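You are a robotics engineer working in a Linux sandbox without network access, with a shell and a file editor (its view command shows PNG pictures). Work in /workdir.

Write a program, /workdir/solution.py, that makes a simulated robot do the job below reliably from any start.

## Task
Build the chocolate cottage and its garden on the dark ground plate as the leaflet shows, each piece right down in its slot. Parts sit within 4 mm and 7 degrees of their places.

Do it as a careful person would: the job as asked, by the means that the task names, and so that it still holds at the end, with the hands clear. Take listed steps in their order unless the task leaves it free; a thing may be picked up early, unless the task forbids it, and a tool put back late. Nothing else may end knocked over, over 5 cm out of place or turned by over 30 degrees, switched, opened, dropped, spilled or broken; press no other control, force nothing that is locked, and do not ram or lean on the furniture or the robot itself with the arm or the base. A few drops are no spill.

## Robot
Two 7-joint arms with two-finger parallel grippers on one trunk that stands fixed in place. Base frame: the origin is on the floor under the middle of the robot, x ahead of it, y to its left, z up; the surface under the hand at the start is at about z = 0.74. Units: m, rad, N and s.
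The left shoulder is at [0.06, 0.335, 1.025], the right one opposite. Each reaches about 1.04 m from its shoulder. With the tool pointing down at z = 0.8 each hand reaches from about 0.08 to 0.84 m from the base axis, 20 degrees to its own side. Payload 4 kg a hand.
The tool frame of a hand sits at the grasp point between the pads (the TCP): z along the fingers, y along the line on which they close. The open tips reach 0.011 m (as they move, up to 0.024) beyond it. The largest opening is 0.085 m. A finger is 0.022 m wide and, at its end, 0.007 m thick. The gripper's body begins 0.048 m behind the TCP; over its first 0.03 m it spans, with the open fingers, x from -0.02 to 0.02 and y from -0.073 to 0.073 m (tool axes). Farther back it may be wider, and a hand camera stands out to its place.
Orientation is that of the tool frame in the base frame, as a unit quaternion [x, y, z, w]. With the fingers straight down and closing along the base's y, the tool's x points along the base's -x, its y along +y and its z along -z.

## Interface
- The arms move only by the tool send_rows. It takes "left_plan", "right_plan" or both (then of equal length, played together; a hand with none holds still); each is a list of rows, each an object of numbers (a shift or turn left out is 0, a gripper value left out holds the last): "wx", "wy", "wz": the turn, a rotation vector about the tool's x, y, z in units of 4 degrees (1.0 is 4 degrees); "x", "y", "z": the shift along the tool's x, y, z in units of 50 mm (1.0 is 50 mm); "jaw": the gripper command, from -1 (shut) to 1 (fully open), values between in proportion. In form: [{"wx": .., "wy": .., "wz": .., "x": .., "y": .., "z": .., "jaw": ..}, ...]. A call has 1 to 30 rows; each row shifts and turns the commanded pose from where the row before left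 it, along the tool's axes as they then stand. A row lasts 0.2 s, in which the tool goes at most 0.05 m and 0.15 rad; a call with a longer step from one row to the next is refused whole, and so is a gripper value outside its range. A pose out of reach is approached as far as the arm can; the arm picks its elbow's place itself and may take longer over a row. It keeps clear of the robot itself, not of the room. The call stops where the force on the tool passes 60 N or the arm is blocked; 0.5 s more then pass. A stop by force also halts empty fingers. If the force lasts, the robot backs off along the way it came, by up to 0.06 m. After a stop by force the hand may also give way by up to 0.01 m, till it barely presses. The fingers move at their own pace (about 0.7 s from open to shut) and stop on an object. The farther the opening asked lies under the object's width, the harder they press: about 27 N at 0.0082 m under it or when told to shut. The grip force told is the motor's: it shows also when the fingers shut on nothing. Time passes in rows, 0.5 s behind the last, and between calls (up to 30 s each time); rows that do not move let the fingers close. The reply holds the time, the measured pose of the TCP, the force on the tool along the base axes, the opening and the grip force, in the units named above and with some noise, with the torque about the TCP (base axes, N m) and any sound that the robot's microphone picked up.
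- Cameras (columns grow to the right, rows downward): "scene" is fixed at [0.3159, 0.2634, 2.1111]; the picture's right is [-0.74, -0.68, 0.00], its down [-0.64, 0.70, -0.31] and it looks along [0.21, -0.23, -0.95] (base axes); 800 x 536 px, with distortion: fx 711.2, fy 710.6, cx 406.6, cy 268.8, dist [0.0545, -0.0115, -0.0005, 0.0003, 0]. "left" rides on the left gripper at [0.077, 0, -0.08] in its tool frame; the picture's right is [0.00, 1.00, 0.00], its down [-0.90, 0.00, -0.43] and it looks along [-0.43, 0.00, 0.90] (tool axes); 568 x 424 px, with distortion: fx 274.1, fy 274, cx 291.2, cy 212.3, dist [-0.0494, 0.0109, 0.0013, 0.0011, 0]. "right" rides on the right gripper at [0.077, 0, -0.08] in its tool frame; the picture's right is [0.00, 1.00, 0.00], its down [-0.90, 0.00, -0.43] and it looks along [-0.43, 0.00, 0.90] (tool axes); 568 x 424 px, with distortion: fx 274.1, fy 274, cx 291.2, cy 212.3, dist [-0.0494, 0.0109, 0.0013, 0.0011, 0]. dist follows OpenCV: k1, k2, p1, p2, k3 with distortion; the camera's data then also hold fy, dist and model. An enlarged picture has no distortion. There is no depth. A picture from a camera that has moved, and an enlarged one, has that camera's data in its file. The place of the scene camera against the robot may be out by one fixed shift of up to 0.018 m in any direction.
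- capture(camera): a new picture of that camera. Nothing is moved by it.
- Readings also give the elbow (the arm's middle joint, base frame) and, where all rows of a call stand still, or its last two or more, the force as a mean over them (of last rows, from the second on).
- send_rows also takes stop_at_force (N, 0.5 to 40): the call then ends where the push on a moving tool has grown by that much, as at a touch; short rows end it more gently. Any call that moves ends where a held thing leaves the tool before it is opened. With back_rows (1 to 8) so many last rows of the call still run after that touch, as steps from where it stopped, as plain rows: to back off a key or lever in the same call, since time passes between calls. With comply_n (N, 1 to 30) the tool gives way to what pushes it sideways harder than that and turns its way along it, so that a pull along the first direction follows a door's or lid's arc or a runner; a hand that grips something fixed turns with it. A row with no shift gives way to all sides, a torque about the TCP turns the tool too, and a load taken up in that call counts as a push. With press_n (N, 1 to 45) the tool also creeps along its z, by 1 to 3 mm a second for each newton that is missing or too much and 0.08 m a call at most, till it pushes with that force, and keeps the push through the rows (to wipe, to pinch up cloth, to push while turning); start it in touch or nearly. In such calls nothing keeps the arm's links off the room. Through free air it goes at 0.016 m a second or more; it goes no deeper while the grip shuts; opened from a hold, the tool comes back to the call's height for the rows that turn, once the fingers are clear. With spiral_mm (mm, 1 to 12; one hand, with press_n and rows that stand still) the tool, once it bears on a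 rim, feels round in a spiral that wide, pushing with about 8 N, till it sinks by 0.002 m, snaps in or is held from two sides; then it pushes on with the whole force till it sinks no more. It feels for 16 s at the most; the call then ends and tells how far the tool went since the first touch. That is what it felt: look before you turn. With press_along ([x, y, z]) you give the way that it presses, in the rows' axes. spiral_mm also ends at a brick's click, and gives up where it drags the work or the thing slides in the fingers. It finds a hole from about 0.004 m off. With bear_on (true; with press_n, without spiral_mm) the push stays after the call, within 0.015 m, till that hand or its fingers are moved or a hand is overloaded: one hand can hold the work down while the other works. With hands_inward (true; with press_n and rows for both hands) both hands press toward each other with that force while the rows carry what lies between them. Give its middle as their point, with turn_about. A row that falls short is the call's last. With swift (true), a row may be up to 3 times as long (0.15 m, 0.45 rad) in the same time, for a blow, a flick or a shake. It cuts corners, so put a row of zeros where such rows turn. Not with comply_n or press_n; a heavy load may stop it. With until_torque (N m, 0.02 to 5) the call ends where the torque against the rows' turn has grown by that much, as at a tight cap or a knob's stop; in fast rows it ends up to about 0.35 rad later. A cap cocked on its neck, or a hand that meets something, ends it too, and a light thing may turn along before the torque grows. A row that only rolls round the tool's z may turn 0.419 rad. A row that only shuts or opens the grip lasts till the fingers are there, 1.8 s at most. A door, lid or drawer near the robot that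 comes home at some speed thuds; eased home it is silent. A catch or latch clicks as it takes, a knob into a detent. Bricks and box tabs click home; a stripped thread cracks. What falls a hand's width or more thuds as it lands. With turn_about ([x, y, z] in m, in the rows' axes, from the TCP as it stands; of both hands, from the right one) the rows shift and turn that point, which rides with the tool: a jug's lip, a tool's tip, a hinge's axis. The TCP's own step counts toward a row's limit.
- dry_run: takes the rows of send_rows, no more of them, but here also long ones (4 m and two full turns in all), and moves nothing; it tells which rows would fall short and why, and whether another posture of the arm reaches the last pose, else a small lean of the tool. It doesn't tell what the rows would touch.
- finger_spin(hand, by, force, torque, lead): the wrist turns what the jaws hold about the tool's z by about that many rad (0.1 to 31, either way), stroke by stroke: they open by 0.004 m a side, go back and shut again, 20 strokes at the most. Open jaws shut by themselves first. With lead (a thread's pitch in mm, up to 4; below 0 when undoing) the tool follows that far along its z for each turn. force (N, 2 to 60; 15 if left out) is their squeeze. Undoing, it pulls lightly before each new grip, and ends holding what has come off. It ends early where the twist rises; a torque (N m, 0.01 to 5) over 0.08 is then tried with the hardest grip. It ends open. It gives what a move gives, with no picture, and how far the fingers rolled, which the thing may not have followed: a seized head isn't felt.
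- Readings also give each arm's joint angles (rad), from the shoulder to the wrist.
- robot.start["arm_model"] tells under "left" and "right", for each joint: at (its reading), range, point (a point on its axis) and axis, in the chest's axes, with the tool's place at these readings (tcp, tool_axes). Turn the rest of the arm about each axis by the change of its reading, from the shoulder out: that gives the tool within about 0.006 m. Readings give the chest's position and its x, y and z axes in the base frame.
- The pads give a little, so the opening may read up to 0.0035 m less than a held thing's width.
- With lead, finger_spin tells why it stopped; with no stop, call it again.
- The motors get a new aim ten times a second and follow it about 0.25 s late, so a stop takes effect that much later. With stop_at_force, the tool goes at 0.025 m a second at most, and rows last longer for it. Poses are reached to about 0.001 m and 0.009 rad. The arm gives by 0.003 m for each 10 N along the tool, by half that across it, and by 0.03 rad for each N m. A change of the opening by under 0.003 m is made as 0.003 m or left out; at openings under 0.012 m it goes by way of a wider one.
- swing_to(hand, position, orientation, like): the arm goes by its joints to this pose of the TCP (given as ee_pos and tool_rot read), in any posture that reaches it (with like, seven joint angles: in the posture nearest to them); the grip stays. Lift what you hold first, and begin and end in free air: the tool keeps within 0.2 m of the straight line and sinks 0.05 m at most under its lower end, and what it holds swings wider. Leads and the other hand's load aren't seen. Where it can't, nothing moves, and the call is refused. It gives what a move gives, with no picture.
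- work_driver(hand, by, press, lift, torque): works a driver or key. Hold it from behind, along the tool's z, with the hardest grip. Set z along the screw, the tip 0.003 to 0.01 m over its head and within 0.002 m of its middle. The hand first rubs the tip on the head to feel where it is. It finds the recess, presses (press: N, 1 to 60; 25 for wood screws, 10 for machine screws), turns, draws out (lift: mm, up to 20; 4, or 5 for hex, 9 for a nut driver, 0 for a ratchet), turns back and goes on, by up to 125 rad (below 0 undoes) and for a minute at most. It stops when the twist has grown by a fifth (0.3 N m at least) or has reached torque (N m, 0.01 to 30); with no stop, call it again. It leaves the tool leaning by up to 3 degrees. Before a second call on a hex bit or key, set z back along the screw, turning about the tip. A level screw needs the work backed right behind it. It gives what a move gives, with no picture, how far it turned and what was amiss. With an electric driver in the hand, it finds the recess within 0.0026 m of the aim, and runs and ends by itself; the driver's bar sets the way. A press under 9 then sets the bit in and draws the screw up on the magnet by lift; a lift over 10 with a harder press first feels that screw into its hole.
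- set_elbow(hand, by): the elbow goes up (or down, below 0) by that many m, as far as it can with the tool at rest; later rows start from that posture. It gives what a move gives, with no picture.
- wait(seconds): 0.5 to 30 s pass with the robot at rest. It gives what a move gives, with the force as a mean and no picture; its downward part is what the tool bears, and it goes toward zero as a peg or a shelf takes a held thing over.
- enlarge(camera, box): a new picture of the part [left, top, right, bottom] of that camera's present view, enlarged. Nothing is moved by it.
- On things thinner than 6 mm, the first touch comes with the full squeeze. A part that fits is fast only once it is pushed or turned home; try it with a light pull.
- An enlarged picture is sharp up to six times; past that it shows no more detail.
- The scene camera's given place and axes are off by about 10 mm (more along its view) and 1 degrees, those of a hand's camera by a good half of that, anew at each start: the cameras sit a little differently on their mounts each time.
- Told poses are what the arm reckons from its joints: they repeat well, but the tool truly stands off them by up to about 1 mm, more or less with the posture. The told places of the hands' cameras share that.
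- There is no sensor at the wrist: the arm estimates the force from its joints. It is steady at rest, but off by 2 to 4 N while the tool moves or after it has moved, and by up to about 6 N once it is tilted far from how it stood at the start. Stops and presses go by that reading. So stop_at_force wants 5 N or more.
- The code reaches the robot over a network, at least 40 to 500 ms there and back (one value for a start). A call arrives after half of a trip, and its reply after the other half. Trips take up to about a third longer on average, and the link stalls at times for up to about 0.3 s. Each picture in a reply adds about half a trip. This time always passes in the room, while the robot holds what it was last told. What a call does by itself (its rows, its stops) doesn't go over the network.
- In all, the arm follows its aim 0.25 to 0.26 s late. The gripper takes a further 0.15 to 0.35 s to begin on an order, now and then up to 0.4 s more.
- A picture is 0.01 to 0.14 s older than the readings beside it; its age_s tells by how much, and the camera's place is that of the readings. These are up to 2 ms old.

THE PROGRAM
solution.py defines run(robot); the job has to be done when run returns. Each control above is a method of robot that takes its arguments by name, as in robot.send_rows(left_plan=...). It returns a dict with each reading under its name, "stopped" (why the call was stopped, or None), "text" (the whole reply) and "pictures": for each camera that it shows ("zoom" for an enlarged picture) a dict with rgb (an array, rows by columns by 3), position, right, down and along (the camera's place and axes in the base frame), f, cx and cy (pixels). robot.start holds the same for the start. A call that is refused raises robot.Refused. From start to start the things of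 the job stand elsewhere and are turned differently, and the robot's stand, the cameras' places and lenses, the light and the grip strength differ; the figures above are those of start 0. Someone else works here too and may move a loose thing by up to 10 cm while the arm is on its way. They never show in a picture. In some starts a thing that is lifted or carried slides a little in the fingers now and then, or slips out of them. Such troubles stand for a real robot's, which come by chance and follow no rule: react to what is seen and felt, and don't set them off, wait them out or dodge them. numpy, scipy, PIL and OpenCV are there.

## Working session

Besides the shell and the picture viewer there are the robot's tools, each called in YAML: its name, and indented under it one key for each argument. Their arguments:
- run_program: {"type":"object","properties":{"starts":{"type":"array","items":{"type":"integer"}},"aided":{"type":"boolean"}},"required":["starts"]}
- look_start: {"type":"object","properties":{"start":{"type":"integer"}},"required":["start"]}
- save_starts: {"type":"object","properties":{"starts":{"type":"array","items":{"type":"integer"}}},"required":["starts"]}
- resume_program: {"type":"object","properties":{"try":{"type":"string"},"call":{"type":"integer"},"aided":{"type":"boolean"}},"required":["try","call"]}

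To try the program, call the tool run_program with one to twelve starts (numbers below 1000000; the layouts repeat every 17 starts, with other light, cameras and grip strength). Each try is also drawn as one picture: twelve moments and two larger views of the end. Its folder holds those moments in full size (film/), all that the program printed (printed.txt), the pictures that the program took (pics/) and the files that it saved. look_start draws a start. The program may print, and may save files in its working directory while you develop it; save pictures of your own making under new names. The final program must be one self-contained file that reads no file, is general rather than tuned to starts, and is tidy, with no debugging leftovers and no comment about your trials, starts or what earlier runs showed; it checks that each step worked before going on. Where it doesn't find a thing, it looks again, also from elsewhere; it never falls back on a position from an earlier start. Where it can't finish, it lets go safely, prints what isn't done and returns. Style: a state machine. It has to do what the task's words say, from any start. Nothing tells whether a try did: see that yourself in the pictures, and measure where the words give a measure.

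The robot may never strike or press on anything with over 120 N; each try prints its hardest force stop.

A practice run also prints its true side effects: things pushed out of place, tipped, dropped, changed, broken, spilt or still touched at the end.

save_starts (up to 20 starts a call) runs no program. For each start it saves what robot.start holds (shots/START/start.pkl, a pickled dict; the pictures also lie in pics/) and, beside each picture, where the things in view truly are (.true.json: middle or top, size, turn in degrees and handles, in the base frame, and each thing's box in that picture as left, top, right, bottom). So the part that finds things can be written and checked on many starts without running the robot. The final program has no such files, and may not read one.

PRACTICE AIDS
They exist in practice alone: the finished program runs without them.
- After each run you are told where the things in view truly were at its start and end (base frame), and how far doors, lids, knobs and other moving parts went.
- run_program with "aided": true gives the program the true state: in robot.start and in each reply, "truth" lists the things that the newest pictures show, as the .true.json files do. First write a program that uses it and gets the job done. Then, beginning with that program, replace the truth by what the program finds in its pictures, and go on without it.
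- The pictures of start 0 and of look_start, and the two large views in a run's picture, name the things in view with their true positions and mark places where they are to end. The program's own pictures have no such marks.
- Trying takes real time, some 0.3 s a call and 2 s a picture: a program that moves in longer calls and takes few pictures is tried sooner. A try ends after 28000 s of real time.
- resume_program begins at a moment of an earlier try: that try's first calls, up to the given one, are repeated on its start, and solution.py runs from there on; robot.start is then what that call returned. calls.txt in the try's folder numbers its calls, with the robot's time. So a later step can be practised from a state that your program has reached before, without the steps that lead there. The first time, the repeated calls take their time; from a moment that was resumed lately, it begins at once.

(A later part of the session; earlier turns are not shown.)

```bash
cd /workdir; ls; wc -l src/*.py; cat src/a_geometry.py src/b_parts.py
```

```text
build.py
cal0.pkl
crop.py
dev_cal.py
dev_core.py
dev_find.py
dev_ident.py
dev_log.py
dev_m1.py
dev_m2.py
dev_m3.py
dev_m4.py
dev_pad.py
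dev_plan.py
dev_plan2.py
dev_rect.py
ed.py
exp1.py
exp2.py
exp3.py
exp_head.py
lg.py
lib0.py
mont.py
old
pics
rect.py
replay.py
runs
shots
sm.py
solution.py
src
start0
truth.py
v
vw.py
   287 src/a_geometry.py
   227 src/b_parts.py
    95 src/c_arm.py
   212 src/d_vision.py
    95 src/d_vision2.py
   195 src/e_rig.py
   226 src/f_plan.py
    63 src/g_route.py
   318 src/h_cell.py
   356 src/i_job.py
  2074 total
from dataclasses import dataclass
from enum import Enum, auto
from functools import cached_property, lru_cache
from itertools import product

import cv2
import numpy as np
from scipy.ndimage import gaussian_filter1d
from scipy.spatial import ConvexHull
from scipy.spatial.distance import cdist
from scipy.spatial.transform import Rotation

MM = 0.001
DEG = np.pi / 180
X, Y, Z = np.eye(3)
HANDS = ("left", "right")
OTHER = {"left": "right", "right": "left"}
SIDE = {"left": 1.0, "right": -1.0}


# ---------------------------------------------------------------- poses

def pose(rot=np.eye(3), at=(0, 0, 0)):
    T = np.eye(4)
    T[:3, :3], T[:3, 3] = rot, at
    return T


def spin(vector):
    return cv2.Rodrigues(np.asarray(vector, float))[0]


def turn(axis, degrees):
    return pose(spin(axis * degrees * DEG))


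def shift(at):
    return pose(at=at)


def twist(v):
    """The pose of a shift v[:3] and a rotation vector v[3:]."""
    return pose(spin(v[3:]), v[:3])


def untwist(T):
    return np.r_[T[:3, 3], Rotation.from_matrix(T[:3, :3]).as_rotvec()]


def inv(T):
    return np.linalg.inv(T)


def apply(T, points):
    """Many points by one pose, or one point by many poses."""
    return (points @ T[:3, :3].T if T.ndim == 2 else T[:, :3, :3] @ points) + T[..., :3, 3]


def unit(v):
    return v / np.maximum(np.linalg.norm(v, axis=-1, keepdims=True), 1e-12)


def aimed(z, near_x):
    """Axes with z along the first direction and x as near as can be to the second."""
    z = unit(z)
    y = unit(np.cross(z, near_x))
    return np.c_[np.cross(y, z), y, z]


def gap(A, B):
    """Distance and angle between two poses."""
    v = untwist(inv(A) @ B)
    return np.linalg.norm(v[:3]), np.linalg.norm(v[3:])


def blend(A, B, share):
    v = untwist(inv(A) @ B)
    return A @ twist(v * share)


def line(A, B, pace=0.04, turning=0.1):
    """Poses on the straight way from A to B, without A."""
    distance, angle = gap(A, B)
    count = int(max(distance / pace, angle / turning)) + 1
    return [blend(A, B, (k + 1) / count) for k in range(count)]


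def raised(T, height):
    return shift(Z * height) @ T


# ---------------------------------------------------------------- solids

COLOURS = {
    "table": (175, 175, 172), "milk": (112, 66, 42), "dark": (62, 45, 44), "slot": (22, 14, 13),
    "gold": (150, 120, 38), "blue": (112, 165, 192), "cream": (185, 180, 152), "pink": (175, 85, 108),
    "green": (58, 98, 46), "red": (165, 40, 36), "wafer": (180, 135, 72), "black": (22, 23, 23),
    "pad": (58, 60, 60), "robot": (170, 172, 175)}
COLOUR_ID = {name: i for i, name in enumerate(COLOURS)}
PALETTE = np.array(list(COLOURS.values()), float)


class Solid:
    """A convex solid of one colour. Only an exact one lends its edges to fits; paint takes no room."""

    def __init__(self, points_mm, colour, exact=True, paint=False):
        self.points = np.array(points_mm, float) * MM
        self.colour, self.exact, self.paint = COLOUR_ID[colour], exact, paint
        self.low, self.high = self.points.min(0), self.points.max(0)
        hull = ConvexHull(self.points)
        same = np.abs(hull.equations[:, None] - hull.equations[None]).max(2) < 1e-6
        first, face = np.unique(same.argmax(1), return_inverse=True)
        self.planes = hull.equations[first]
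        self.triangles = self.points[hull.simplices]
        edges = []
        for i, (corners, beside) in enumerate(zip(hull.simplices, hull.neighbors)):
            for k, j in enumerate(beside):
                if j > i and face[i] != face[j]:
                    a, b = self.points[np.delete(corners, k)]
                    edges.append([a, b, self.planes[face[i], :3], self.planes[face[j], :3]])
        self.edges = np.array(edges)

    def skin(self, step):
        """Points spread over the surface."""
        out = []
        for a, b, c in self.triangles:
            n = int(np.ceil(max(np.linalg.norm([b - a, c - a, c - b], axis=1)) / step))
            i, j = np.nonzero(np.add.outer(np.arange(n + 1), np.arange(n + 1)) <= n)
            out.append(a + np.outer(i / n, b - a) + np.outer(j / n, c - a))
        out = np.vstack(out)
        keep = np.unique(np.round(out / (0.8 * step)), axis=0, return_index=True)[1]
        return np.vstack([self.points, out[keep]])


def box(x, y, z, colour, **kind):
    return Solid(list(product(x, y, z)), colour, **kind)


def plank(outline, half, colour, **kind):
    """An outline in x and z, reaching from -half to half in y."""
    return Solid([(x, y, z) for x, z in outline for y in (-half, half)], colour, **kind)


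def lathe(profile, colour, sides=24, **kind):
    """A profile of (radius, z), turned about z."""
    angles = np.arange(sides) * 2 * np.pi / sides
    return Solid([(r * np.cos(a), r * np.sin(a), z) for r, z in profile for a in angles], colour, **kind)


def both(outline):
    return [outline, [(-x, z) for x, z in outline]]


def whole(half_outline):
    return half_outline + [(-x, z) for x, z in half_outline]


class Shape:
    """A union of convex solids."""

    def __init__(self, solids):
        self.solids = solids
        self.bulk = [s for s in solids if not s.paint]
        self.corners = np.vstack([s.points for s in solids])
        self.low, self.high = self.corners.min(0), self.corners.max(0)
        self.middle = (self.low + self.high) / 2
        self.frame = np.array(list(product(*zip(self.low, self.high))))
        self.radius = np.linalg.norm(self.corners - self.middle, axis=1).max()
        self.edges = np.vstack([s.edges for s in solids if s.exact] or [np.zeros((0, 4, 3))])

    @cached_property
    def skin(self):
        return np.vstack([s.skin(np.clip(np.linalg.norm(s.high - s.low) / 9, 4 * MM, 14 * MM)) for s in self.bulk])

    def distance(self, points, limit):
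        """For each point, a lower bound of its distance from the shape (below 0 inside), up to the limit."""
        out = np.full(len(points), limit)
        for s in self.bulk:
            near = np.nonzero(((points > s.low - limit) & (points < s.high + limit)).all(1))[0]
            out[near] = np.minimum(out[near], (points[near] @ s.planes[:, :3].T + s.planes[:, 3]).max(1))
        return out

    def cast(self, origin, rays):
        """Depth, colour and normal at which each ray first meets the shape."""
        depth = np.full(len(rays), np.inf)
        colour, normal = np.zeros(len(rays), int), np.zeros((len(rays), 3))
        to_middle = self.middle - origin
        near = np.nonzero(to_middle @ to_middle - (rays @ to_middle) ** 2 < self.radius ** 2)[0]
        for s in self.solids if len(near) else ():
            rate = rays[near] @ s.planes[:, :3].T
            rate[np.abs(rate) < 1e-12] = 1e-12
            t = -(s.planes[:, :3] @ origin + s.planes[:, 3]) / rate
            entries = np.where(rate < 0, t, -np.inf)
            enter, leave = entries.max(1), np.where(rate > 0, t, np.inf).min(1)
            hit = (enter < leave) & (enter > 0) & (enter < depth[near])
            depth[near[hit]], colour[near[hit]] = enter[hit], s.colour
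            normal[near[hit]] = s.planes[entries[hit].argmax(1), :3]
        return depth, colour, normal


class Frame:
    """A pose that may ride on a parent. Once freed, a fit may shift it along and turn it about its pivot's axes."""

    def __init__(self, local, parent=None):
        self.base, self.parent = local, parent
        self.change, self.pivot, self.spread = np.zeros(6), np.eye(4), None

    @property
    def local(self):
        return self.base @ self.pivot @ twist(self.change) @ inv(self.pivot) if self.change.any() else self.base

    @property
    def pose(self):
        return self.local if self.parent is None else self.parent.pose @ self.local

    @property
    def chain(self):
        return [self] if self.parent is None else self.parent.chain + [self]

    def put(self, T, parent=None):
        self.base, self.parent, self.change = (T if parent is None else inv(parent.pose) @ T), parent, np.zeros(6)

    def free(self, spread, pivot=np.eye(4)):
        self.base, self.change, self.pivot = twist(untwist(self.local)), np.zeros(6), pivot
        return self.allow(spread)

    def allow(self, spread):
        """How far it may be from where it was freed, in mm and degrees."""
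        self.spread = np.maximum(spread, 0.001) * np.repeat([MM, DEG], 3)
        return self


class Thing(Frame):
    """A shape at a pose."""

    def __init__(self, shape, local, parent=None, kind=None):
        super().__init__(local, parent)
        self.shape, self.kind = shape, kind

    @property
    def middle(self):
        return apply(self.pose, self.shape.middle)

    @property
    def corners(self):
        return apply(self.pose, self.shape.corners)

    def loosen(self, spread):
        """Frees it along and about the base's axes through its middle."""
        return self.free(spread, inv(self.pose) @ shift(self.middle))


def cast(things, origin, rays):
    """Depth, colour and normal at which each ray first meets one of the things."""
    depth, colour, normal = np.full(len(rays), np.inf), np.zeros(len(rays), int), np.zeros((len(rays), 3))
    for thing in things:
        T = thing.pose
        rot = T[:3, :3]
        d, c, n = thing.shape.cast((origin - T[:3, 3]) @ rot, rays @ rot)
        nearer = d < depth
        depth[nearer], colour[nearer], normal[nearer] = d[nearer], c[nearer], n[nearer] @ rot.T
    return depth, colour, normal


def distances(cloud, things, limit):
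    """For each point its distance from the things, up to the limit."""
    room, (x, y, z) = np.full(len(cloud), limit), np.ascontiguousarray(cloud.T)
    for thing in things:
        T = thing.pose
        frame = apply(T, thing.shape.frame)
        low, high = frame.min(0) - limit, frame.max(0) + limit
        near = np.nonzero((z < high[2]) & (z > low[2]) & (y < high[1]) & (y > low[1]) & (x < high[0]) & (x > low[0]))[0]
        if len(near):
            room[near] = np.minimum(room[near], thing.shape.distance(apply(inv(T), cloud[near]), limit))
    return room


def swept(points, poses):
    """The points at each of the poses."""
    poses = np.reshape(poses, (-1, 4, 4))
    return points @ poses[:, :3, :3].transpose(0, 2, 1) + poses[:, None, :3, 3]


def clearance(points, poses, things, limit):
    """For each pose of the points, their least distance from the things, up to the limit."""
    cloud = swept(points, poses)
    return distances(cloud.reshape(-1, 3), things, limit).reshape(cloud.shape[:2]).min(1)


# ---------------------------------------------------------------- the kit (mm; z up from each part's foot)

def standing(x, y, z, degrees=0):
    return shift(np.array([x, y, z]) * MM) @ turn(Z, degrees)


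def paint(outline, half, colour="cream"):
    return plank(outline, half + 0.2, colour, paint=True)


def rectangle(x0, x1, z0, z1):
    return [(x0, z0), (x1, z0), (x1, z1), (x0, z1)]


def arc(radius, z, angles):
    return [(radius * np.cos(a * DEG), z + radius * np.sin(a * DEG)) for a in angles]


def foot(half_width, half, top, colour, left=None):
    """The bevelled lower end of a part, which goes into a slot."""
    left = -half_width if left is None else left
    return Solid(list(product((left, half_width), (-half, half), (BEVEL[1], top)))
                 + list(product((left + BEVEL[0], half_width - BEVEL[0]), (BEVEL[0] - half, half - BEVEL[0]), (0,))),
                 colour)


def planks(outlines, half, colour):
    return [plank(outline, half, colour) for outline in outlines]


def gable_shape():
    eaves = both([(38, 54.3), (44.7, 48.7), (53.7, 59.4), (49.6, 62.9), (45.6, 58.1)])
    return Shape([foot(38, 4, 20, "milk"), plank(whole([(38, 20), (38, 64.4), (0, 96.3)]), 4, "milk")]
                 + planks([[(x, z) for x, z in e[:2] + e[4:]] + [(e[0][0], 64.4)] for e in eaves], 4, "milk")
                 + planks([e[1:] for e in eaves], 4, "milk") + [paint(arc(8, 71.3, range(0, 360, 15)), 4)])


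def wall_shape():
    panes = [p for x in (9.8, 19.3) for z in (27, 37.7) for p in both(rectangle(x, x + 8.2, z, z + 9.3))]
    return Shape([foot(30, 4, 20, "milk"), plank(rectangle(-41, 41, 9.6, 63), 4, "milk")] + [paint(p, 4) for p in panes])


def door_shape():
    return Shape([foot(13, 3, 20, "pink"), plank([(-13, 20), (13, 20)] + arc(13, 39, range(0, 181, 15)), 3, "pink"),
                  paint(whole([(0, 33), (5, 39), (0, 45)]), 3)])


def chimney_shape():
    courses = [box((-10.2, 10.2), (-10.2, 10.2), (z, z + 1.3), "milk", paint=True) for z in range(21, 96, 12)]
    body = box((-9.75, 9.75), (-9.75, 9.75), (0, 100.7), "dark")
    return Shape([body, lathe([(4, 99), (4, 108.5), (2.8, 111)], "dark")] + courses)


def tree_shape(slit, top):
    """A tree half with a slit from below or from above."""
    tiers = [[(27.2, 18), (14.5, 44)], [(22, 44), (9.7, 68)]]
    if slit == "below":
        solids = [foot(14, 3, 18, "green", left=3.4), foot(-3.4, 3, 18, "green", left=-14)]
        outlines = both(tiers[0] + [(3.4, 44), (3.4, 18)]) + [whole(tiers[1]), whole([(15.7, 68), (0, top)])]
    else:
        solids = [foot(14, 3, 18, "green")]
        outlines = ([whole(tiers[0])] + both(tiers[1] + [(3.4, 68), (3.4, 44)])
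                    + both([(15.7, 68), (6.6, top), (4.9, top), (3.4, 68)]))
    return Shape(solids + planks(outlines, 3, "green"))


def fence_shape():
    pickets = [[(x - 4.6, 20), (x + 4.6, 20), (x + 4.6, 30.5), (x, 37), (x - 4.6, 30.5)] for x in 9.2 * np.arange(-2, 3)]
    joints = [paint(rectangle(x - 0.5, x + 0.5, 10, 30), 3, "milk") for x in 9.2 * np.arange(-1.5, 2)]
    return Shape([foot(23, 3, 20, "cream")] + planks(pickets, 3, "cream") + joints)


def roof_shape():
    """It lies on its ribs; x points to the iced edge."""
    ribs = [Solid([(x + dx, side * y, z) for dx in (-2.7, 2.7) for side in (1, -1) for y, z in ((40.5, 10), (37, 0))],
                  "dark", exact=False) for x in (-13, 8)]
    return Shape([box((-28.7, 26), (-57.5, 57.5), (10, 17), "dark"), box((26, 29), (-58, 58), (10, 17.5), "cream")] + ribs)


def plate_shape():
    slots = [box((x - w / 2 - 0.25, x + w / 2 + 0.25), (y - d / 2 - 0.25, y + d / 2 + 0.25),
                 (PLATE_TOP - 1, PLATE_TOP + 0.02), "slot", paint=True) for x, y, w, d in PLATE_SLOTS]
    return Shape([box((-132, 132), (-102, 102), (0, 5), "gold", exact=False),
                  box((-120, 120), (-90, 90), (5, PLATE_TOP - 3), "dark", exact=False),
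                  box((-120, 120), (-90, 90), (PLATE_TOP - 3, PLATE_TOP), "dark")] + slots)


@dataclass(eq=False)
class Kind:
    """A kind of thing. A pinch is (axis, width, span along x or y, span along z) of two faces that jaws can take."""
    name: str
    shape: Shape
    pinches: tuple = ()
    turns: int = 2                  # it looks the same after 1 / turns of a turn about z
    squeezes: tuple = (9,)          # how many mm under its width the jaws are sent; a soft thing is felt for in steps
    rests: tuple = (0, 90)          # turns about x in which it can stand or lie, the usual one first
    alike_upside_down: bool = False

    @property
    def soft(self):
        return len(self.squeezes) > 1

    @cached_property
    def symmetries(self):
        flips = [np.eye(4)] + [turn(X, 180)] * self.alike_upside_down
        return np.array([turn(Z, k * 360 / self.turns) @ flip for k in range(self.turns) for flip in flips])

    def nearest(self, T, like):
        """Of the poses that look the same as T, the one turned least from the other pose."""
        alike = T @ self.symmetries
        return alike[np.einsum("kij,ij->k", alike[:, :3, :3], like[:3, :3]).argmax()]


BEVEL = (0.7, 3.0)
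PLATE_TOP, SLOT_FLOOR, RACK_FLOOR = 17, 8, 4
PLATE_SLOTS = [(5, 68, 76, 8), (5, -24, 76, 8), (-29, 22, 8, 60), (39, 22, 8, 60), (5, -34.5, 26, 6), (77, 40, 20, 20),
               (94, -28, 14, 14), (-86, 25, 28, 6), (-86, 25, 6, 28), (-90, -74, 46, 6), (-40, -74, 46, 6), (50, -74, 46, 6)]
ROUND = 24

PLATE = Kind("ground plate", plate_shape(), turns=1, rests=(0,))
HOUSE_RACK = Kind("house rack", Shape([box((-120, 120), (-100, 100), (0, 12), "blue")]), turns=1, rests=(0,))
GARDEN_RACK = Kind("garden rack", Shape([box((-90, 90), (-75, 75), (0, 12), "blue")]), turns=1, rests=(0,))
GABLE = Kind("gable", gable_shape(), ((Y, 8, (-38, 38), (0, 96)), (X, 76, (-4, 4), (3, 48))))
WALL = Kind("side wall", wall_shape(), ((Y, 8, (-41, 41), (0, 63)), (Z, 63, (-29, 29), (-3, 3))))
DOOR = Kind("door", door_shape(), ((Y, 6, (-13, 13), (0, 52)), (X, 26, (-3, 3), (3, 39))))
CHIMNEY = Kind("chimney", chimney_shape(), ((Y, 19.5, (-9, 9), (3, 99)),), turns=4)
ROOF = Kind("roof", roof_shape(), ((X, 57.4, (-57, 57), (10, 17)),), turns=1, rests=(0, 180))
FENCE = Kind("fence", fence_shape(), ((Y, 6, (-23, 23), (0, 37)), (X, 46, (-3, 3), (3, 30))))
LOWER_TREE = Kind("lower tree half", tree_shape("above", 87), ((Y, 6, (-27, 27), (0, 87)), (X, 28, (-3, 3), (3, 17))))
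UPPER_TREE = Kind("upper tree half", tree_shape("below", 101), ((Y, 6, (-27, 27), (0, 101)), (X, 28, (-3, 3), (3, 17))))
STALK = Kind("toadstool stalk", Shape([lathe([(6, 0), (6.7, 3), (6.7, 30), (5.4, 33)], "cream")]),
             ((Y, 13.5, (0, 0), (3, 30)),), ROUND, (5,))
POT = Kind("chimney top", Shape([lathe([(9, 0), (8, 15)], "cream"), lathe([(9, 15), (9, 18.2)], "cream"),
                                 lathe([(4.5, 18), (4.5, 18.22)], "slot", paint=True)]),
           ((Y, 17.4, (0, 0), (0, 18)),), ROUND, (-0.2, 0.2, 0.6, 1, 1.4, 1.8), (0, 90, 180))
HAT = Kind("toadstool hat", Shape([lathe([(18, 0), (18.4, 7), (16, 13), (10, 17.5), (3, 19.2)], "red")]),
           ((Y, 36.5, (0, 0), (0, 7.5)),), ROUND, (0.4, 0.8, 1.2, 1.6, 2), (0, 180))
WAFER = Kind("wafer roll", Shape([lathe([(5.5, -55), (5.5, 55)], "wafer")]),
             ((X, 11, (0, 0), (-55, 55)),), 2, (0.8, 1.2), (90,), alike_upside_down=True)

RACKS = {HOUSE_RACK: [(GABLE, -55, 25), (GABLE, -55, 75), (WALL, -55, -75), (WALL, -55, -25),
                      (CHIMNEY, 65, 60), (STALK, 65, -10), (DOOR, 65, -75)],
         GARDEN_RACK: [(LOWER_TREE, -40, 50), (UPPER_TREE, 50, 50), (FENCE, -40, -50), (FENCE, -40, 0), (FENCE, 50, 0)]}
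LOOSE = [ROOF, ROOF, WAFER, HAT, POT]


@dataclass(eq=False)
class Step:
    """A piece's seat on the plate. Heights are in mm over that seat."""
    name: str
    kind: Kind
    seat: np.ndarray
    narrows: tuple = (PLATE_TOP - SLOT_FLOOR,)      # heights at which it enters a gap
    let_go: float = 0                               # height at which it is let go
    leeway: float = 1                               # how much wider than a slot that gap is


def leaflet_steps():
    def slot(index, degrees=0):
        return standing(*PLATE_SLOTS[index][:2], SLOT_FLOOR, degrees)

    house = standing(5, 22, SLOT_FLOOR)
    eave = standing(45.3, 0, 58.35) @ turn(Y, 40) @ standing(-28.7, 0, -10)
    return [Step("back gable", GABLE, slot(0)), Step("front gable", GABLE, slot(1)),
            Step("right wall", WALL, slot(3, 90), (62, 9)), Step("left wall", WALL, slot(2, 90), (62, 9)),
            Step("chimney", CHIMNEY, slot(5)), Step("door", DOOR, slot(4)),
            Step("right roof", ROOF, house @ eave, (14,), 0.6, 2),
            Step("left roof", ROOF, house @ turn(Z, 180) @ eave, (14,), 0.6, 2),
            Step("chimney top", POT, slot(5) @ standing(0, 0, 100.7), (11,), 0, 2),
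            Step("wafer roll", WAFER, house @ standing(0, 0, 101.8) @ turn(X, 90), (10,), 4, 2),
            Step("toadstool stalk", STALK, slot(6)), Step("lower tree half", LOWER_TREE, slot(7)),
            Step("toadstool hat", HAT, slot(6) @ standing(0, 0, 28.4), (5,), 0, 2),
            Step("upper tree half", UPPER_TREE, slot(8, 90), (87, 44, 9)),
            Step("middle fence", FENCE, slot(10)), Step("left fence", FENCE, slot(9)), Step("right fence", FENCE, slot(11))]


# ---------------------------------------------------------------- the hand (mm, in the tool frame)

FULL_OPENING = 85.3 * MM
WRIST_BACK = 0.3094


def tip_reach(opening):
    """How far the fingertips stand beyond the TCP at this opening."""
    return np.sqrt(0.0575 ** 2 - (opening / 2 - 0.0057) ** 2) - 0.033


def rod(a, b, radius, half, side):
    """A link of a finger between two (y, z) joints."""
    ring = [(radius * np.cos(t), radius * np.sin(t)) for t in np.arange(8) * np.pi / 4]
    return Solid([(x, side * (y + dy), z + dz) for x in (-half, half) for y, z in (a, b) for dy, dz in ring],
                 "black", exact=False)


@lru_cache(maxsize=None)
def hand_shape(opening_mm, margin=4):
    """The hand at this opening; all but the fingers is grown by the margin."""
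    w, tip, m = opening_mm / 2, tip_reach(opening_mm * MM) / MM, margin
    driver = (1 - opening_mm * MM / FULL_OPENING) * 0.8
    knuckle = (30.6 + 34 * np.cos(driver), -86 + 34 * np.sin(driver))
    pad = whole([(11, tip - 37.5), (11, tip - 2.5), (8.5, tip)])
    fingers, links = [], []
    for side in (1, -1):
        fingers += [Solid([(x, side * y, z) for x, z in pad for y in (w, w + 7)], "black", exact=False),
                    box((-8, 8), (side * (w + 7), side * (w + 13.5)), (tip - 44, tip - 5.5), "black", exact=False)]
        links += [rod((w + 7.5, tip - 45), (w + 26, tip - 51), 7.5, 14, side),
                  rod((w + 26, tip - 51), knuckle, 8 + m / 2, 14 + m / 2, side),
                  rod((w + 7.5, tip - 45), (13.2, -77.5), 7, 19.5, side)]
    palm = [(x, s * y, z) for x in (-20, 20) for s in (1, -1) for y, z in ((20, -48 + m / 2), (43, -80), (43, -100))]
    camera = [(x, y, z) for y in (-15 - 2 * m, 15 + 2 * m)
              for x, z in ((62 - m, -93 + m), (87, -82 + 2 * m), (101 + 2 * m, -105), (79, -118 - m), (35, -127), (35, -112))]
    return Shape(fingers + [Solid(camera, "black", exact=False), Solid(palm, "black", exact=False)] + links + [
        box((-55 - m, -30), (-17 - m, 17 + m), (-122, -83 + m), "black", exact=False),
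        lathe([(39 + m, -99 + m), (39 + m, -150)], "black", 12, exact=False),
        lathe([(39 + m, -150), (48 + m, -260)], "robot", 12, exact=False),
        box((30, 78 + m), (-47 - m, 47 + m), (-175, -141 + m), "robot", exact=False)])


def hand_at(opening):
    return hand_shape(round(min(opening, FULL_OPENING) / MM))


@lru_cache(maxsize=None)
def limb_shape(length_mm):
    return Shape([lathe([(30, -50), (55, -20), (55, length_mm + 20), (30, length_mm + 50)], "robot", 8, exact=False)])
```

```bash
cd /workdir; cat src/c_arm.py src/d_vision.py
```

```text
# ---------------------------------------------------------------- the arms' kinematics

class Kinematics:
    """One arm, from the model in the start reading."""

    def __init__(self, hand, start):
        model = start["arm_model"][hand]
        chest = pose(np.array(start["chest axes"]).T, start["chest position"])
        self.side = SIDE[hand]
        self.at, self.limits = np.array(model["at"]), np.array(model["range"])
        self.points, self.axes = apply(chest, np.array(model["point"])), unit(np.array(model["axis"]) @ chest[:3, :3].T)
        self.tool = chest @ pose(Rotation.from_matrix(np.array(model["tool_axes"]).T).as_matrix(), model["tcp"])
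        self.shoulder = self.points[1]
        self.span = np.linalg.norm(np.diff(self.points[[1, 3, 5]], axis=0), axis=1).sum()
        self.cross = np.array([np.cross(np.eye(3), a) for a in self.axes])
        self.shunned = []
        self.resting = self.postures([pose(np.diag([-1.0, 1, -1]), (0.4, 0.4 * self.side, 1.02))])[0][1][0]

    def forward(self, q):
        """Tool poses, joint points and joint axes for a batch of postures."""
        q = np.atleast_2d(q) - self.at
        rot, offset = np.tile(np.eye(3), (len(q), 1, 1)), np.zeros((len(q), 3))
        points, axes = [], []
        for K, point, axis, angle in zip(self.cross, self.points, self.axes, q.T[:, :, None, None]):
            points.append(rot @ point + offset)
            axes.append(rot @ axis)
            rot = rot @ (np.eye(3) + np.sin(angle) * K + (1 - np.cos(angle)) * (K @ K))
            offset = points[-1] - rot @ point
        tools = np.tile(np.eye(4), (len(q), 1, 1))
        tools[:, :3, :3], tools[:, :3, 3] = rot @ self.tool[:3, :3], rot @ self.tool[:3, 3] + offset
        return tools, np.stack(points, 1), np.stack(axes, 1)

    def spare_reach(self, tools):
        """By how much the wrist stays inside the arm's span at these tool poses."""
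        wrists = tools[..., :3, 3] - WRIST_BACK * tools[..., :3, 2]
        return self.span - np.linalg.norm(wrists - self.shoulder, axis=-1)

    def solve(self, target, seeds, rounds=30):
        """The postures, one from each seed that gets there, with the tool at the target."""
        q = np.array(np.atleast_2d(seeds), float)
        for _ in range(rounds):
            tools, points, axes = self.forward(q)
            error = np.c_[target[:3, 3] - tools[:, :3, 3],
                          0.3 * Rotation.from_matrix(target[:3, :3] @ tools[:, :3, :3].transpose(0, 2, 1)).as_rotvec()]
            there = np.linalg.norm(error, axis=1) < 0.5 * MM
            if there.all():
                break
            J = np.concatenate([np.cross(axes, tools[:, None, :3, 3] - points), 0.3 * axes], axis=2)
            step = (J @ np.linalg.solve(J.transpose(0, 2, 1) @ J + 1e-4 * np.eye(6), error[:, :, None]))[..., 0]
            q += step / np.maximum(1, np.abs(step).max(1, keepdims=True) / 0.5)
        return q[there]

    def strain(self, q):
        """How awkward each posture is; infinite at a joint's end, with the wrist flipped or with the elbow low."""
        q = np.atleast_2d(q)
        room = np.minimum(q - self.limits[:, 0], self.limits[:, 1] - q)
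        elbow = self.forward(q)[1][:, 3] - self.shoulder
        cost = (np.maximum(0.6 - room, 0) ** 2).sum(1) * 4 + np.maximum(0.55 - q[:, 5], 0) ** 2 * 12
        cost += 4 * np.maximum(0.04 - self.side * elbow[:, 1], 0) + 3 * np.maximum(0.2 - elbow[:, 2], 0)
        cost += sum(1.2 * (np.abs(q - shunned).max(1) < 0.25) for shunned in self.shunned)
        return np.where((room.min(1) > 0.13) & (q[:, 5] > 0.15) & (elbow[:, 2] > 0.02), cost, np.inf)

    def postures(self, path):
        """Postures at the path's first pose from which the arm can follow it, the easiest first, with their strain."""
        seeds = [(out, 0.7, swivel, 1.3, roll, 1.1, wrist) for out, swivel in ((0.3, 0), (0, -0.6), (-0.3, -1.2))
                 for roll in (-0.6, 1.2) for wrist in (-2, 0, 2)]
        found = []
        starts = (self.solve(path[0], seeds) + np.pi) % (2 * np.pi) - np.pi
        starts = starts[np.unique(np.round(starts / 0.15), axis=0, return_index=True)[1]] if len(starts) else starts
        for q in starts[np.argsort(self.strain(starts))][:6] if len(starts) else ():
            track = [q]
            for target in path[1:]:
                track += list(self.solve(target, track[-1]))
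            strain = self.strain(np.array(track)).max()
            if len(track) == len(path) and np.isfinite(strain):
                found.append((strain, np.array(track)))
        return sorted(found, key=lambda entry: entry[0])

    def rest(self, wrist):
        """The posture in which the arm is out of the way, with this angle of its last joint."""
        return np.r_[self.resting[:6], np.clip(wrist, -2.4, 2.4)]

    def bones(self, q):
        """Points along the arm from the shoulder to the wrist, for a batch of postures."""
        joints = self.forward(q)[1][:, [1, 3, 5]]
        return np.vstack([(joints[:, :2] * (1 - share) + joints[:, 1:] * share).reshape(-1, 3) for share in np.linspace(0, 1, 8)])

    def limbs(self, q):
        """Upper arm, forearm and wrist as things."""
        tools, points, _ = self.forward(q)
        joints = list(points[0, [1, 3, 5]]) + [apply(tools[0], -0.24 * Z)]
        return [Thing(limb_shape(round(np.linalg.norm(b - a) / MM, -1)), pose(aimed(b - a, X + Y + Z), a))
                for a, b in zip(joints, joints[1:])]


# ---------------------------------------------------------------- fitting models to the edges in pictures

TONES = np.array([(3, 0, 1 / 3), (-3, -3, 1 / 3), (0, 3, 1 / 3)])     # from log colour to two hues and the brightness
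DARKNESS = 12                                                         # added to colours before their log is taken


class Sight:
    """A pinhole camera on its mount at a station of the tool, with the things that it may show."""

    def __init__(self, f, centre, size, station, mount, things):
        self.f, self.centre, self.size = float(f), np.array(centre, float), np.array(size)
        self.station, self.mount, self.things = station, mount, things

    @property
    def pose(self):
        return self.station.local @ self.mount.local

    def project(self, points):
        local = apply(inv(self.pose), points)
        return self.f * local[..., :2] / np.maximum(local[..., 2:], 1e-3) + self.centre, local[..., 2]

    def rays(self, pixels):
        flat = (np.atleast_2d(pixels) - self.centre) / self.f
        return unit(np.c_[flat, np.ones(len(flat))]) @ self.pose[:3, :3].T

    def shows(self, pixels, margin=3):
        return ((pixels >= margin) & (pixels < self.size - 1 - margin)).all(-1)


class View(Sight):
    """A sight with its picture, freed of distortion."""

    def __init__(self, picture, station, mount, things):
        self.rgb = np.asarray(picture["rgb"], np.float32)[..., :3]
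        super().__init__(picture["f"], (picture["cx"], picture["cy"]), self.rgb.shape[1::-1], station, mount, things)
        if picture.get("dist") is not None:
            lens = np.array([[self.f, 0, self.centre[0]], [0, picture["fy"], self.centre[1]], [0, 0, 1]])
            plain = lens.copy()
            plain[1, 1] = self.f
            self.rgb = cv2.undistort(self.rgb, lens, np.asarray(picture["dist"], float), None, plain)

    def sample(self, pixels):
        pixels = pixels.astype(np.float32)
        return cv2.remap(self.rgb, pixels[..., 0], pixels[..., 1], cv2.INTER_LINEAR, borderMode=cv2.BORDER_REPLICATE)


def outline_points(sight, thing, spacing=7):
    """Points along the thing's outlines and creases that face the camera, with their directions in the picture."""
    T = thing.pose
    a, b, n1, n2 = thing.shape.edges.transpose(1, 0, 2)
    to_eye = apply(inv(T), sight.pose[:3, 3]) - a
    front1, front2 = (n1 * to_eye).sum(1) > 0, (n2 * to_eye).sum(1) > 0
    chosen = (front1 != front2) | (front1 & ((n1 * n2).sum(1) < 0.6))
    a, b = apply(T, a[chosen]), apply(T, b[chosen])
    (pa, da), (pb, db) = sight.project(a), sight.project(b)
    length = np.where(np.minimum(da, db) > 0.02, np.linalg.norm(pb - pa, axis=1), 0)
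    counts = np.where(length > 2.5, np.clip(length // spacing, 1, 150), 0).astype(int)
    edge = np.repeat(np.arange(len(a)), counts)
    share = (np.arange(len(edge)) - np.repeat(np.cumsum(counts) - counts, counts) + 0.5) / counts[edge]
    points, along = a[edge] + (b - a)[edge] * share[:, None], unit(pb - pa)[edge]
    inside = sight.shows(sight.project(points)[0], 4)
    return points[inside], along[inside]


class Trace:
    """The edges of some things that a sight should show, and what its picture shows across each of them."""

    def __init__(self, sight, traced):
        self.sight, self.traced, eye = sight, traced, sight.pose[:3, 3]
        outlines = [outline_points(sight, thing) for thing in traced]
        points, along = (np.vstack(v) for v in zip(*outlines))
        owner = np.repeat(np.arange(len(traced)), [len(p) for p, _ in outlines])
        pixels, across = sight.project(points)[0], along[:, ::-1] * [-1, 1]
        rays = sight.rays(np.vstack([pixels + aside * across for aside in (0, -0.9, 0.9, -3.2, 3.2)]))
        things = traced + [thing for thing in sight.things if thing not in traced]
        depth, colour, normal = [np.split(v, 5) for v in cast(things, eye, rays)]
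        seen = depth[0] > np.linalg.norm(points - eye, axis=1) - 0.25 * MM
        contrast = np.log((PALETTE[colour[2]] + DARKNESS) / (PALETTE[colour[1]] + DARKNESS)) @ TONES
        jump = np.abs(np.minimum(depth[1], 9) - np.minimum(depth[2], 9)) > 6 * MM
        plain = contrast.any(1) & (colour[1] == colour[3]) & (colour[2] == colour[4])
        keep = seen & (contrast.any(1) | jump | ((normal[1] * normal[2]).sum(1) < 0.6))
        self.points, self.owner, self.pixels, self.along, self.across, self.contrast, self.plain = (
            v[keep] for v in (points, owner, pixels, along, across, contrast, plain))
        self.per_mm = sight.f * MM / sight.project(self.points)[1]
        self.noise = np.hypot(0.5, 0.12 * self.per_mm)

    def rates(self, frames):
        """By how many pixels each edge moves across itself for a change of each frame."""
        sight = self.sight
        aside = ((self.pixels - sight.centre) * self.across).sum(1) / sight.f
        pull = (np.c_[self.across, -aside] * (self.per_mm / MM)[:, None]) @ sight.pose[:3, :3].T
        columns = []
        for frame in frames:
            riding = np.array([frame in thing.chain for thing in self.traced], float)[self.owner]
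            T = (sight.pose if frame is sight.mount else frame.pose) @ frame.pivot
            rates = np.c_[pull @ T[:3, :3], np.cross(self.points - T[:3, 3], pull) @ T[:3, :3]]
            columns.append(rates * (riding - (frame in (sight.station, sight.mount)))[:, None])
        return np.hstack(columns)

    def scan(self, reach):
        """Strength (0 to 1, at peaks only) and exact offset of the picture's edges across each model edge."""
        steps = np.arange(-reach - 3, reach + 4)
        ray = self.pixels[:, None] + steps[None, :, None] * self.across[:, None]
        profile = np.mean([self.sight.sample(ray + k * self.along[:, None]) for k in (-2, -1, 0, 1, 2)], axis=0)
        smooth, gradient = gaussian_filter1d(profile, 1.0, axis=1) + DARKNESS, gaussian_filter1d(profile, 1.0, axis=1, order=1)
        slope, level = (gradient / smooth) @ TONES, smooth.mean(2)
        hue_step, light_step = np.linalg.norm(self.contrast[:, :2], axis=1, keepdims=True), self.contrast[:, 2:]
        hue = (slope[..., :2] * unit(self.contrast[:, None, :2])).sum(2)
        light = np.where(np.abs(light_step) > 0.7, slope[..., 2] * np.sign(light_step), np.abs(slope[..., 2]))
        trust = hue_step / (hue_step + np.abs(light_step) + 0.15)       # shadows change the light, but not the hue
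        rise = trust * hue + (1 - trust) * np.where(trust > 0.7, np.minimum(light, 3 * hue), light)
        faint = np.maximum(0.06 * (trust * hue_step + (1 - trust) * np.abs(light_step)), 0.012 + 2.5 / level)
        before, here, after = (np.linalg.norm(gradient[:, k:k - 6], axis=2) for k in (2, 3, 4))
        peak = (here >= before) & (here > after) & (rise[:, 3:-3] > 0) & self.sight.shows(ray[:, 3:-3], 1)
        strength = np.where(peak, (rise ** 2 / (rise ** 2 + faint ** 2))[:, 3:-3], 0)
        fine = np.where(peak, (before - after) / np.minimum(2 * (before - 2 * here + after), -1e-6), 0)
        return strength * np.where(self.plain, 1, 0.5)[:, None], steps[3:-3] + fine


def trace_all(views, traced):
    return [trace for trace in (Trace(view, traced) for view in views) if len(trace.points)]


def best_step(rates, strength, now, spread):
    """Cross-entropy search for the change that lays the most model edges on edges of the pictures."""
    rng = np.random.default_rng(0)
    some = rng.permutation(len(rates))[:600]
    rates, strength = rates[some], strength[some]
    rows, reach = np.arange(len(rates)), strength.shape[1] // 2
    best, centre, root = np.zeros(len(now)), np.zeros(len(now)), np.diag(1.3 * spread)
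    offsets = np.arange(2 * reach + 1)
    for _ in range(6):
        blur = max(1.2, 0.22 * np.median(np.linalg.norm(rates @ root, axis=1)))
        kernel = np.exp(-0.5 * (np.subtract.outer(offsets, offsets) / blur) ** 2)
        table = np.zeros((len(rates), 2 * reach + 3), np.float32)
        for k in offsets:
            table[:, k + 1] = (strength * kernel[k]).max(1)
        tries = np.vstack([best, centre + rng.standard_normal((1200, len(now))) @ root.T])
        cells = np.clip(np.rint(tries @ rates.T).astype(int) + reach + 1, 0, 2 * reach + 2)
        score = table[rows, cells].mean(1) - 0.002 * (((tries + now) / spread) ** 2).sum(1)
        elite = tries[np.argsort(-score)[:50]]
        best, centre = elite[0], elite[:15].mean(0)
        root = np.linalg.cholesky(np.cov(elite.T) + np.diag((0.02 * spread) ** 2))
    return best


def fit(views, frames, traced, searches=1, rounds=2):
    """Changes the freed frames till the traced things lie on the pictures' edges: by wide searches, then finely."""
    spread = np.concatenate([frame.spread for frame in frames])
    for wide in [True] * searches + [False] * rounds:
        traces = trace_all(views, traced)
        if not traces:
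            return
        rates, noise = np.vstack([t.rates(frames) for t in traces]), np.concatenate([t.noise for t in traces])
        reach = int(np.clip(3 * np.percentile(np.linalg.norm(rates * spread, axis=1), 90), 8, 80)) if wide else 8
        strength, offset = (np.vstack(v) for v in zip(*[t.scan(reach) for t in traces]))
        now = np.concatenate([frame.change for frame in frames])
        step = best_step(rates, strength, now, spread) if wide else np.zeros(len(now))
        for slack in (5, 3.5, 2.5, 2, 1.5, 1.5):
            miss = offset - (rates @ step)[:, None]
            belief = strength * np.exp(-0.5 * (miss / (slack * noise)[:, None]) ** 2)
            pick = np.arange(len(rates)), belief.argmax(1)
            weighted = rates.T * (belief[pick] / (3 * noise) ** 2)
            step = np.linalg.solve(weighted @ rates + np.diag(spread ** -2.0), weighted @ offset[pick] - now / spread ** 2)
        for frame, change in zip(frames, step.reshape(-1, 6)):
            frame.change = frame.change + change


def agreement(views, traced):
    """The share of the things' plain colour edges that the pictures show, and how many there should be."""
    hits = []
    for trace in trace_all(views, traced):
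        strength, offset = trace.scan(5)
        close = np.abs(offset) < (1.2 + 0.35 * trace.per_mm)[:, None]
        hits += list(((strength * close).max(1) > 0.3)[trace.plain])
    return (float(np.mean(hits)) if hits else 0.0), len(hits)


def support(views, traced):
    """The agreement, which counts for less where few edges show."""
    share, count = agreement(views, traced)
    return share * min(count / 20, 1)


def refind(views, thing, doubts):
    """Fits a freed thing under ever wider doubts (price, spread, turn about y); gives the price of the one borne out."""
    verdicts, base = [], thing.base
    for price, spread, degrees in doubts:
        if not verdicts or max(verdict[0] for verdict in verdicts) < 0.93 - price:
            thing.base, thing.change = base @ thing.pivot @ turn(Y, degrees) @ inv(thing.pivot), np.zeros(6)
            fit(views, [thing.allow(spread)], [thing], searches=1 + (price > 0.1) + (price > 0.2))
            share = support(views, [thing])
            if not verdicts or share > 0.5 + price:
                verdicts.append((share - price, price, thing.base, thing.change, thing.spread))
    _, price, thing.base, thing.change, thing.spread = max(verdicts, key=lambda verdict: verdict[0])
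    return price


def exposure(sight, things):
    """The share of the things' edges that nothing else hides."""
    bare = Sight(sight.f, sight.centre, sight.size, sight.station, sight.mount, [])
    return len(Trace(sight, things).points) / max(len(Trace(bare, things).points), 1)


def information(sight, thing):
    """How much a sight would tell about the freed thing's pose."""
    trace = Trace(sight, [thing])
    rates = trace.rates([thing])
    weight = np.clip(np.linalg.norm(trace.contrast, axis=1), 0.05, np.where(trace.plain, 1, 0.3))
    return (rates.T * weight / (3 * trace.noise) ** 2) @ rates
```

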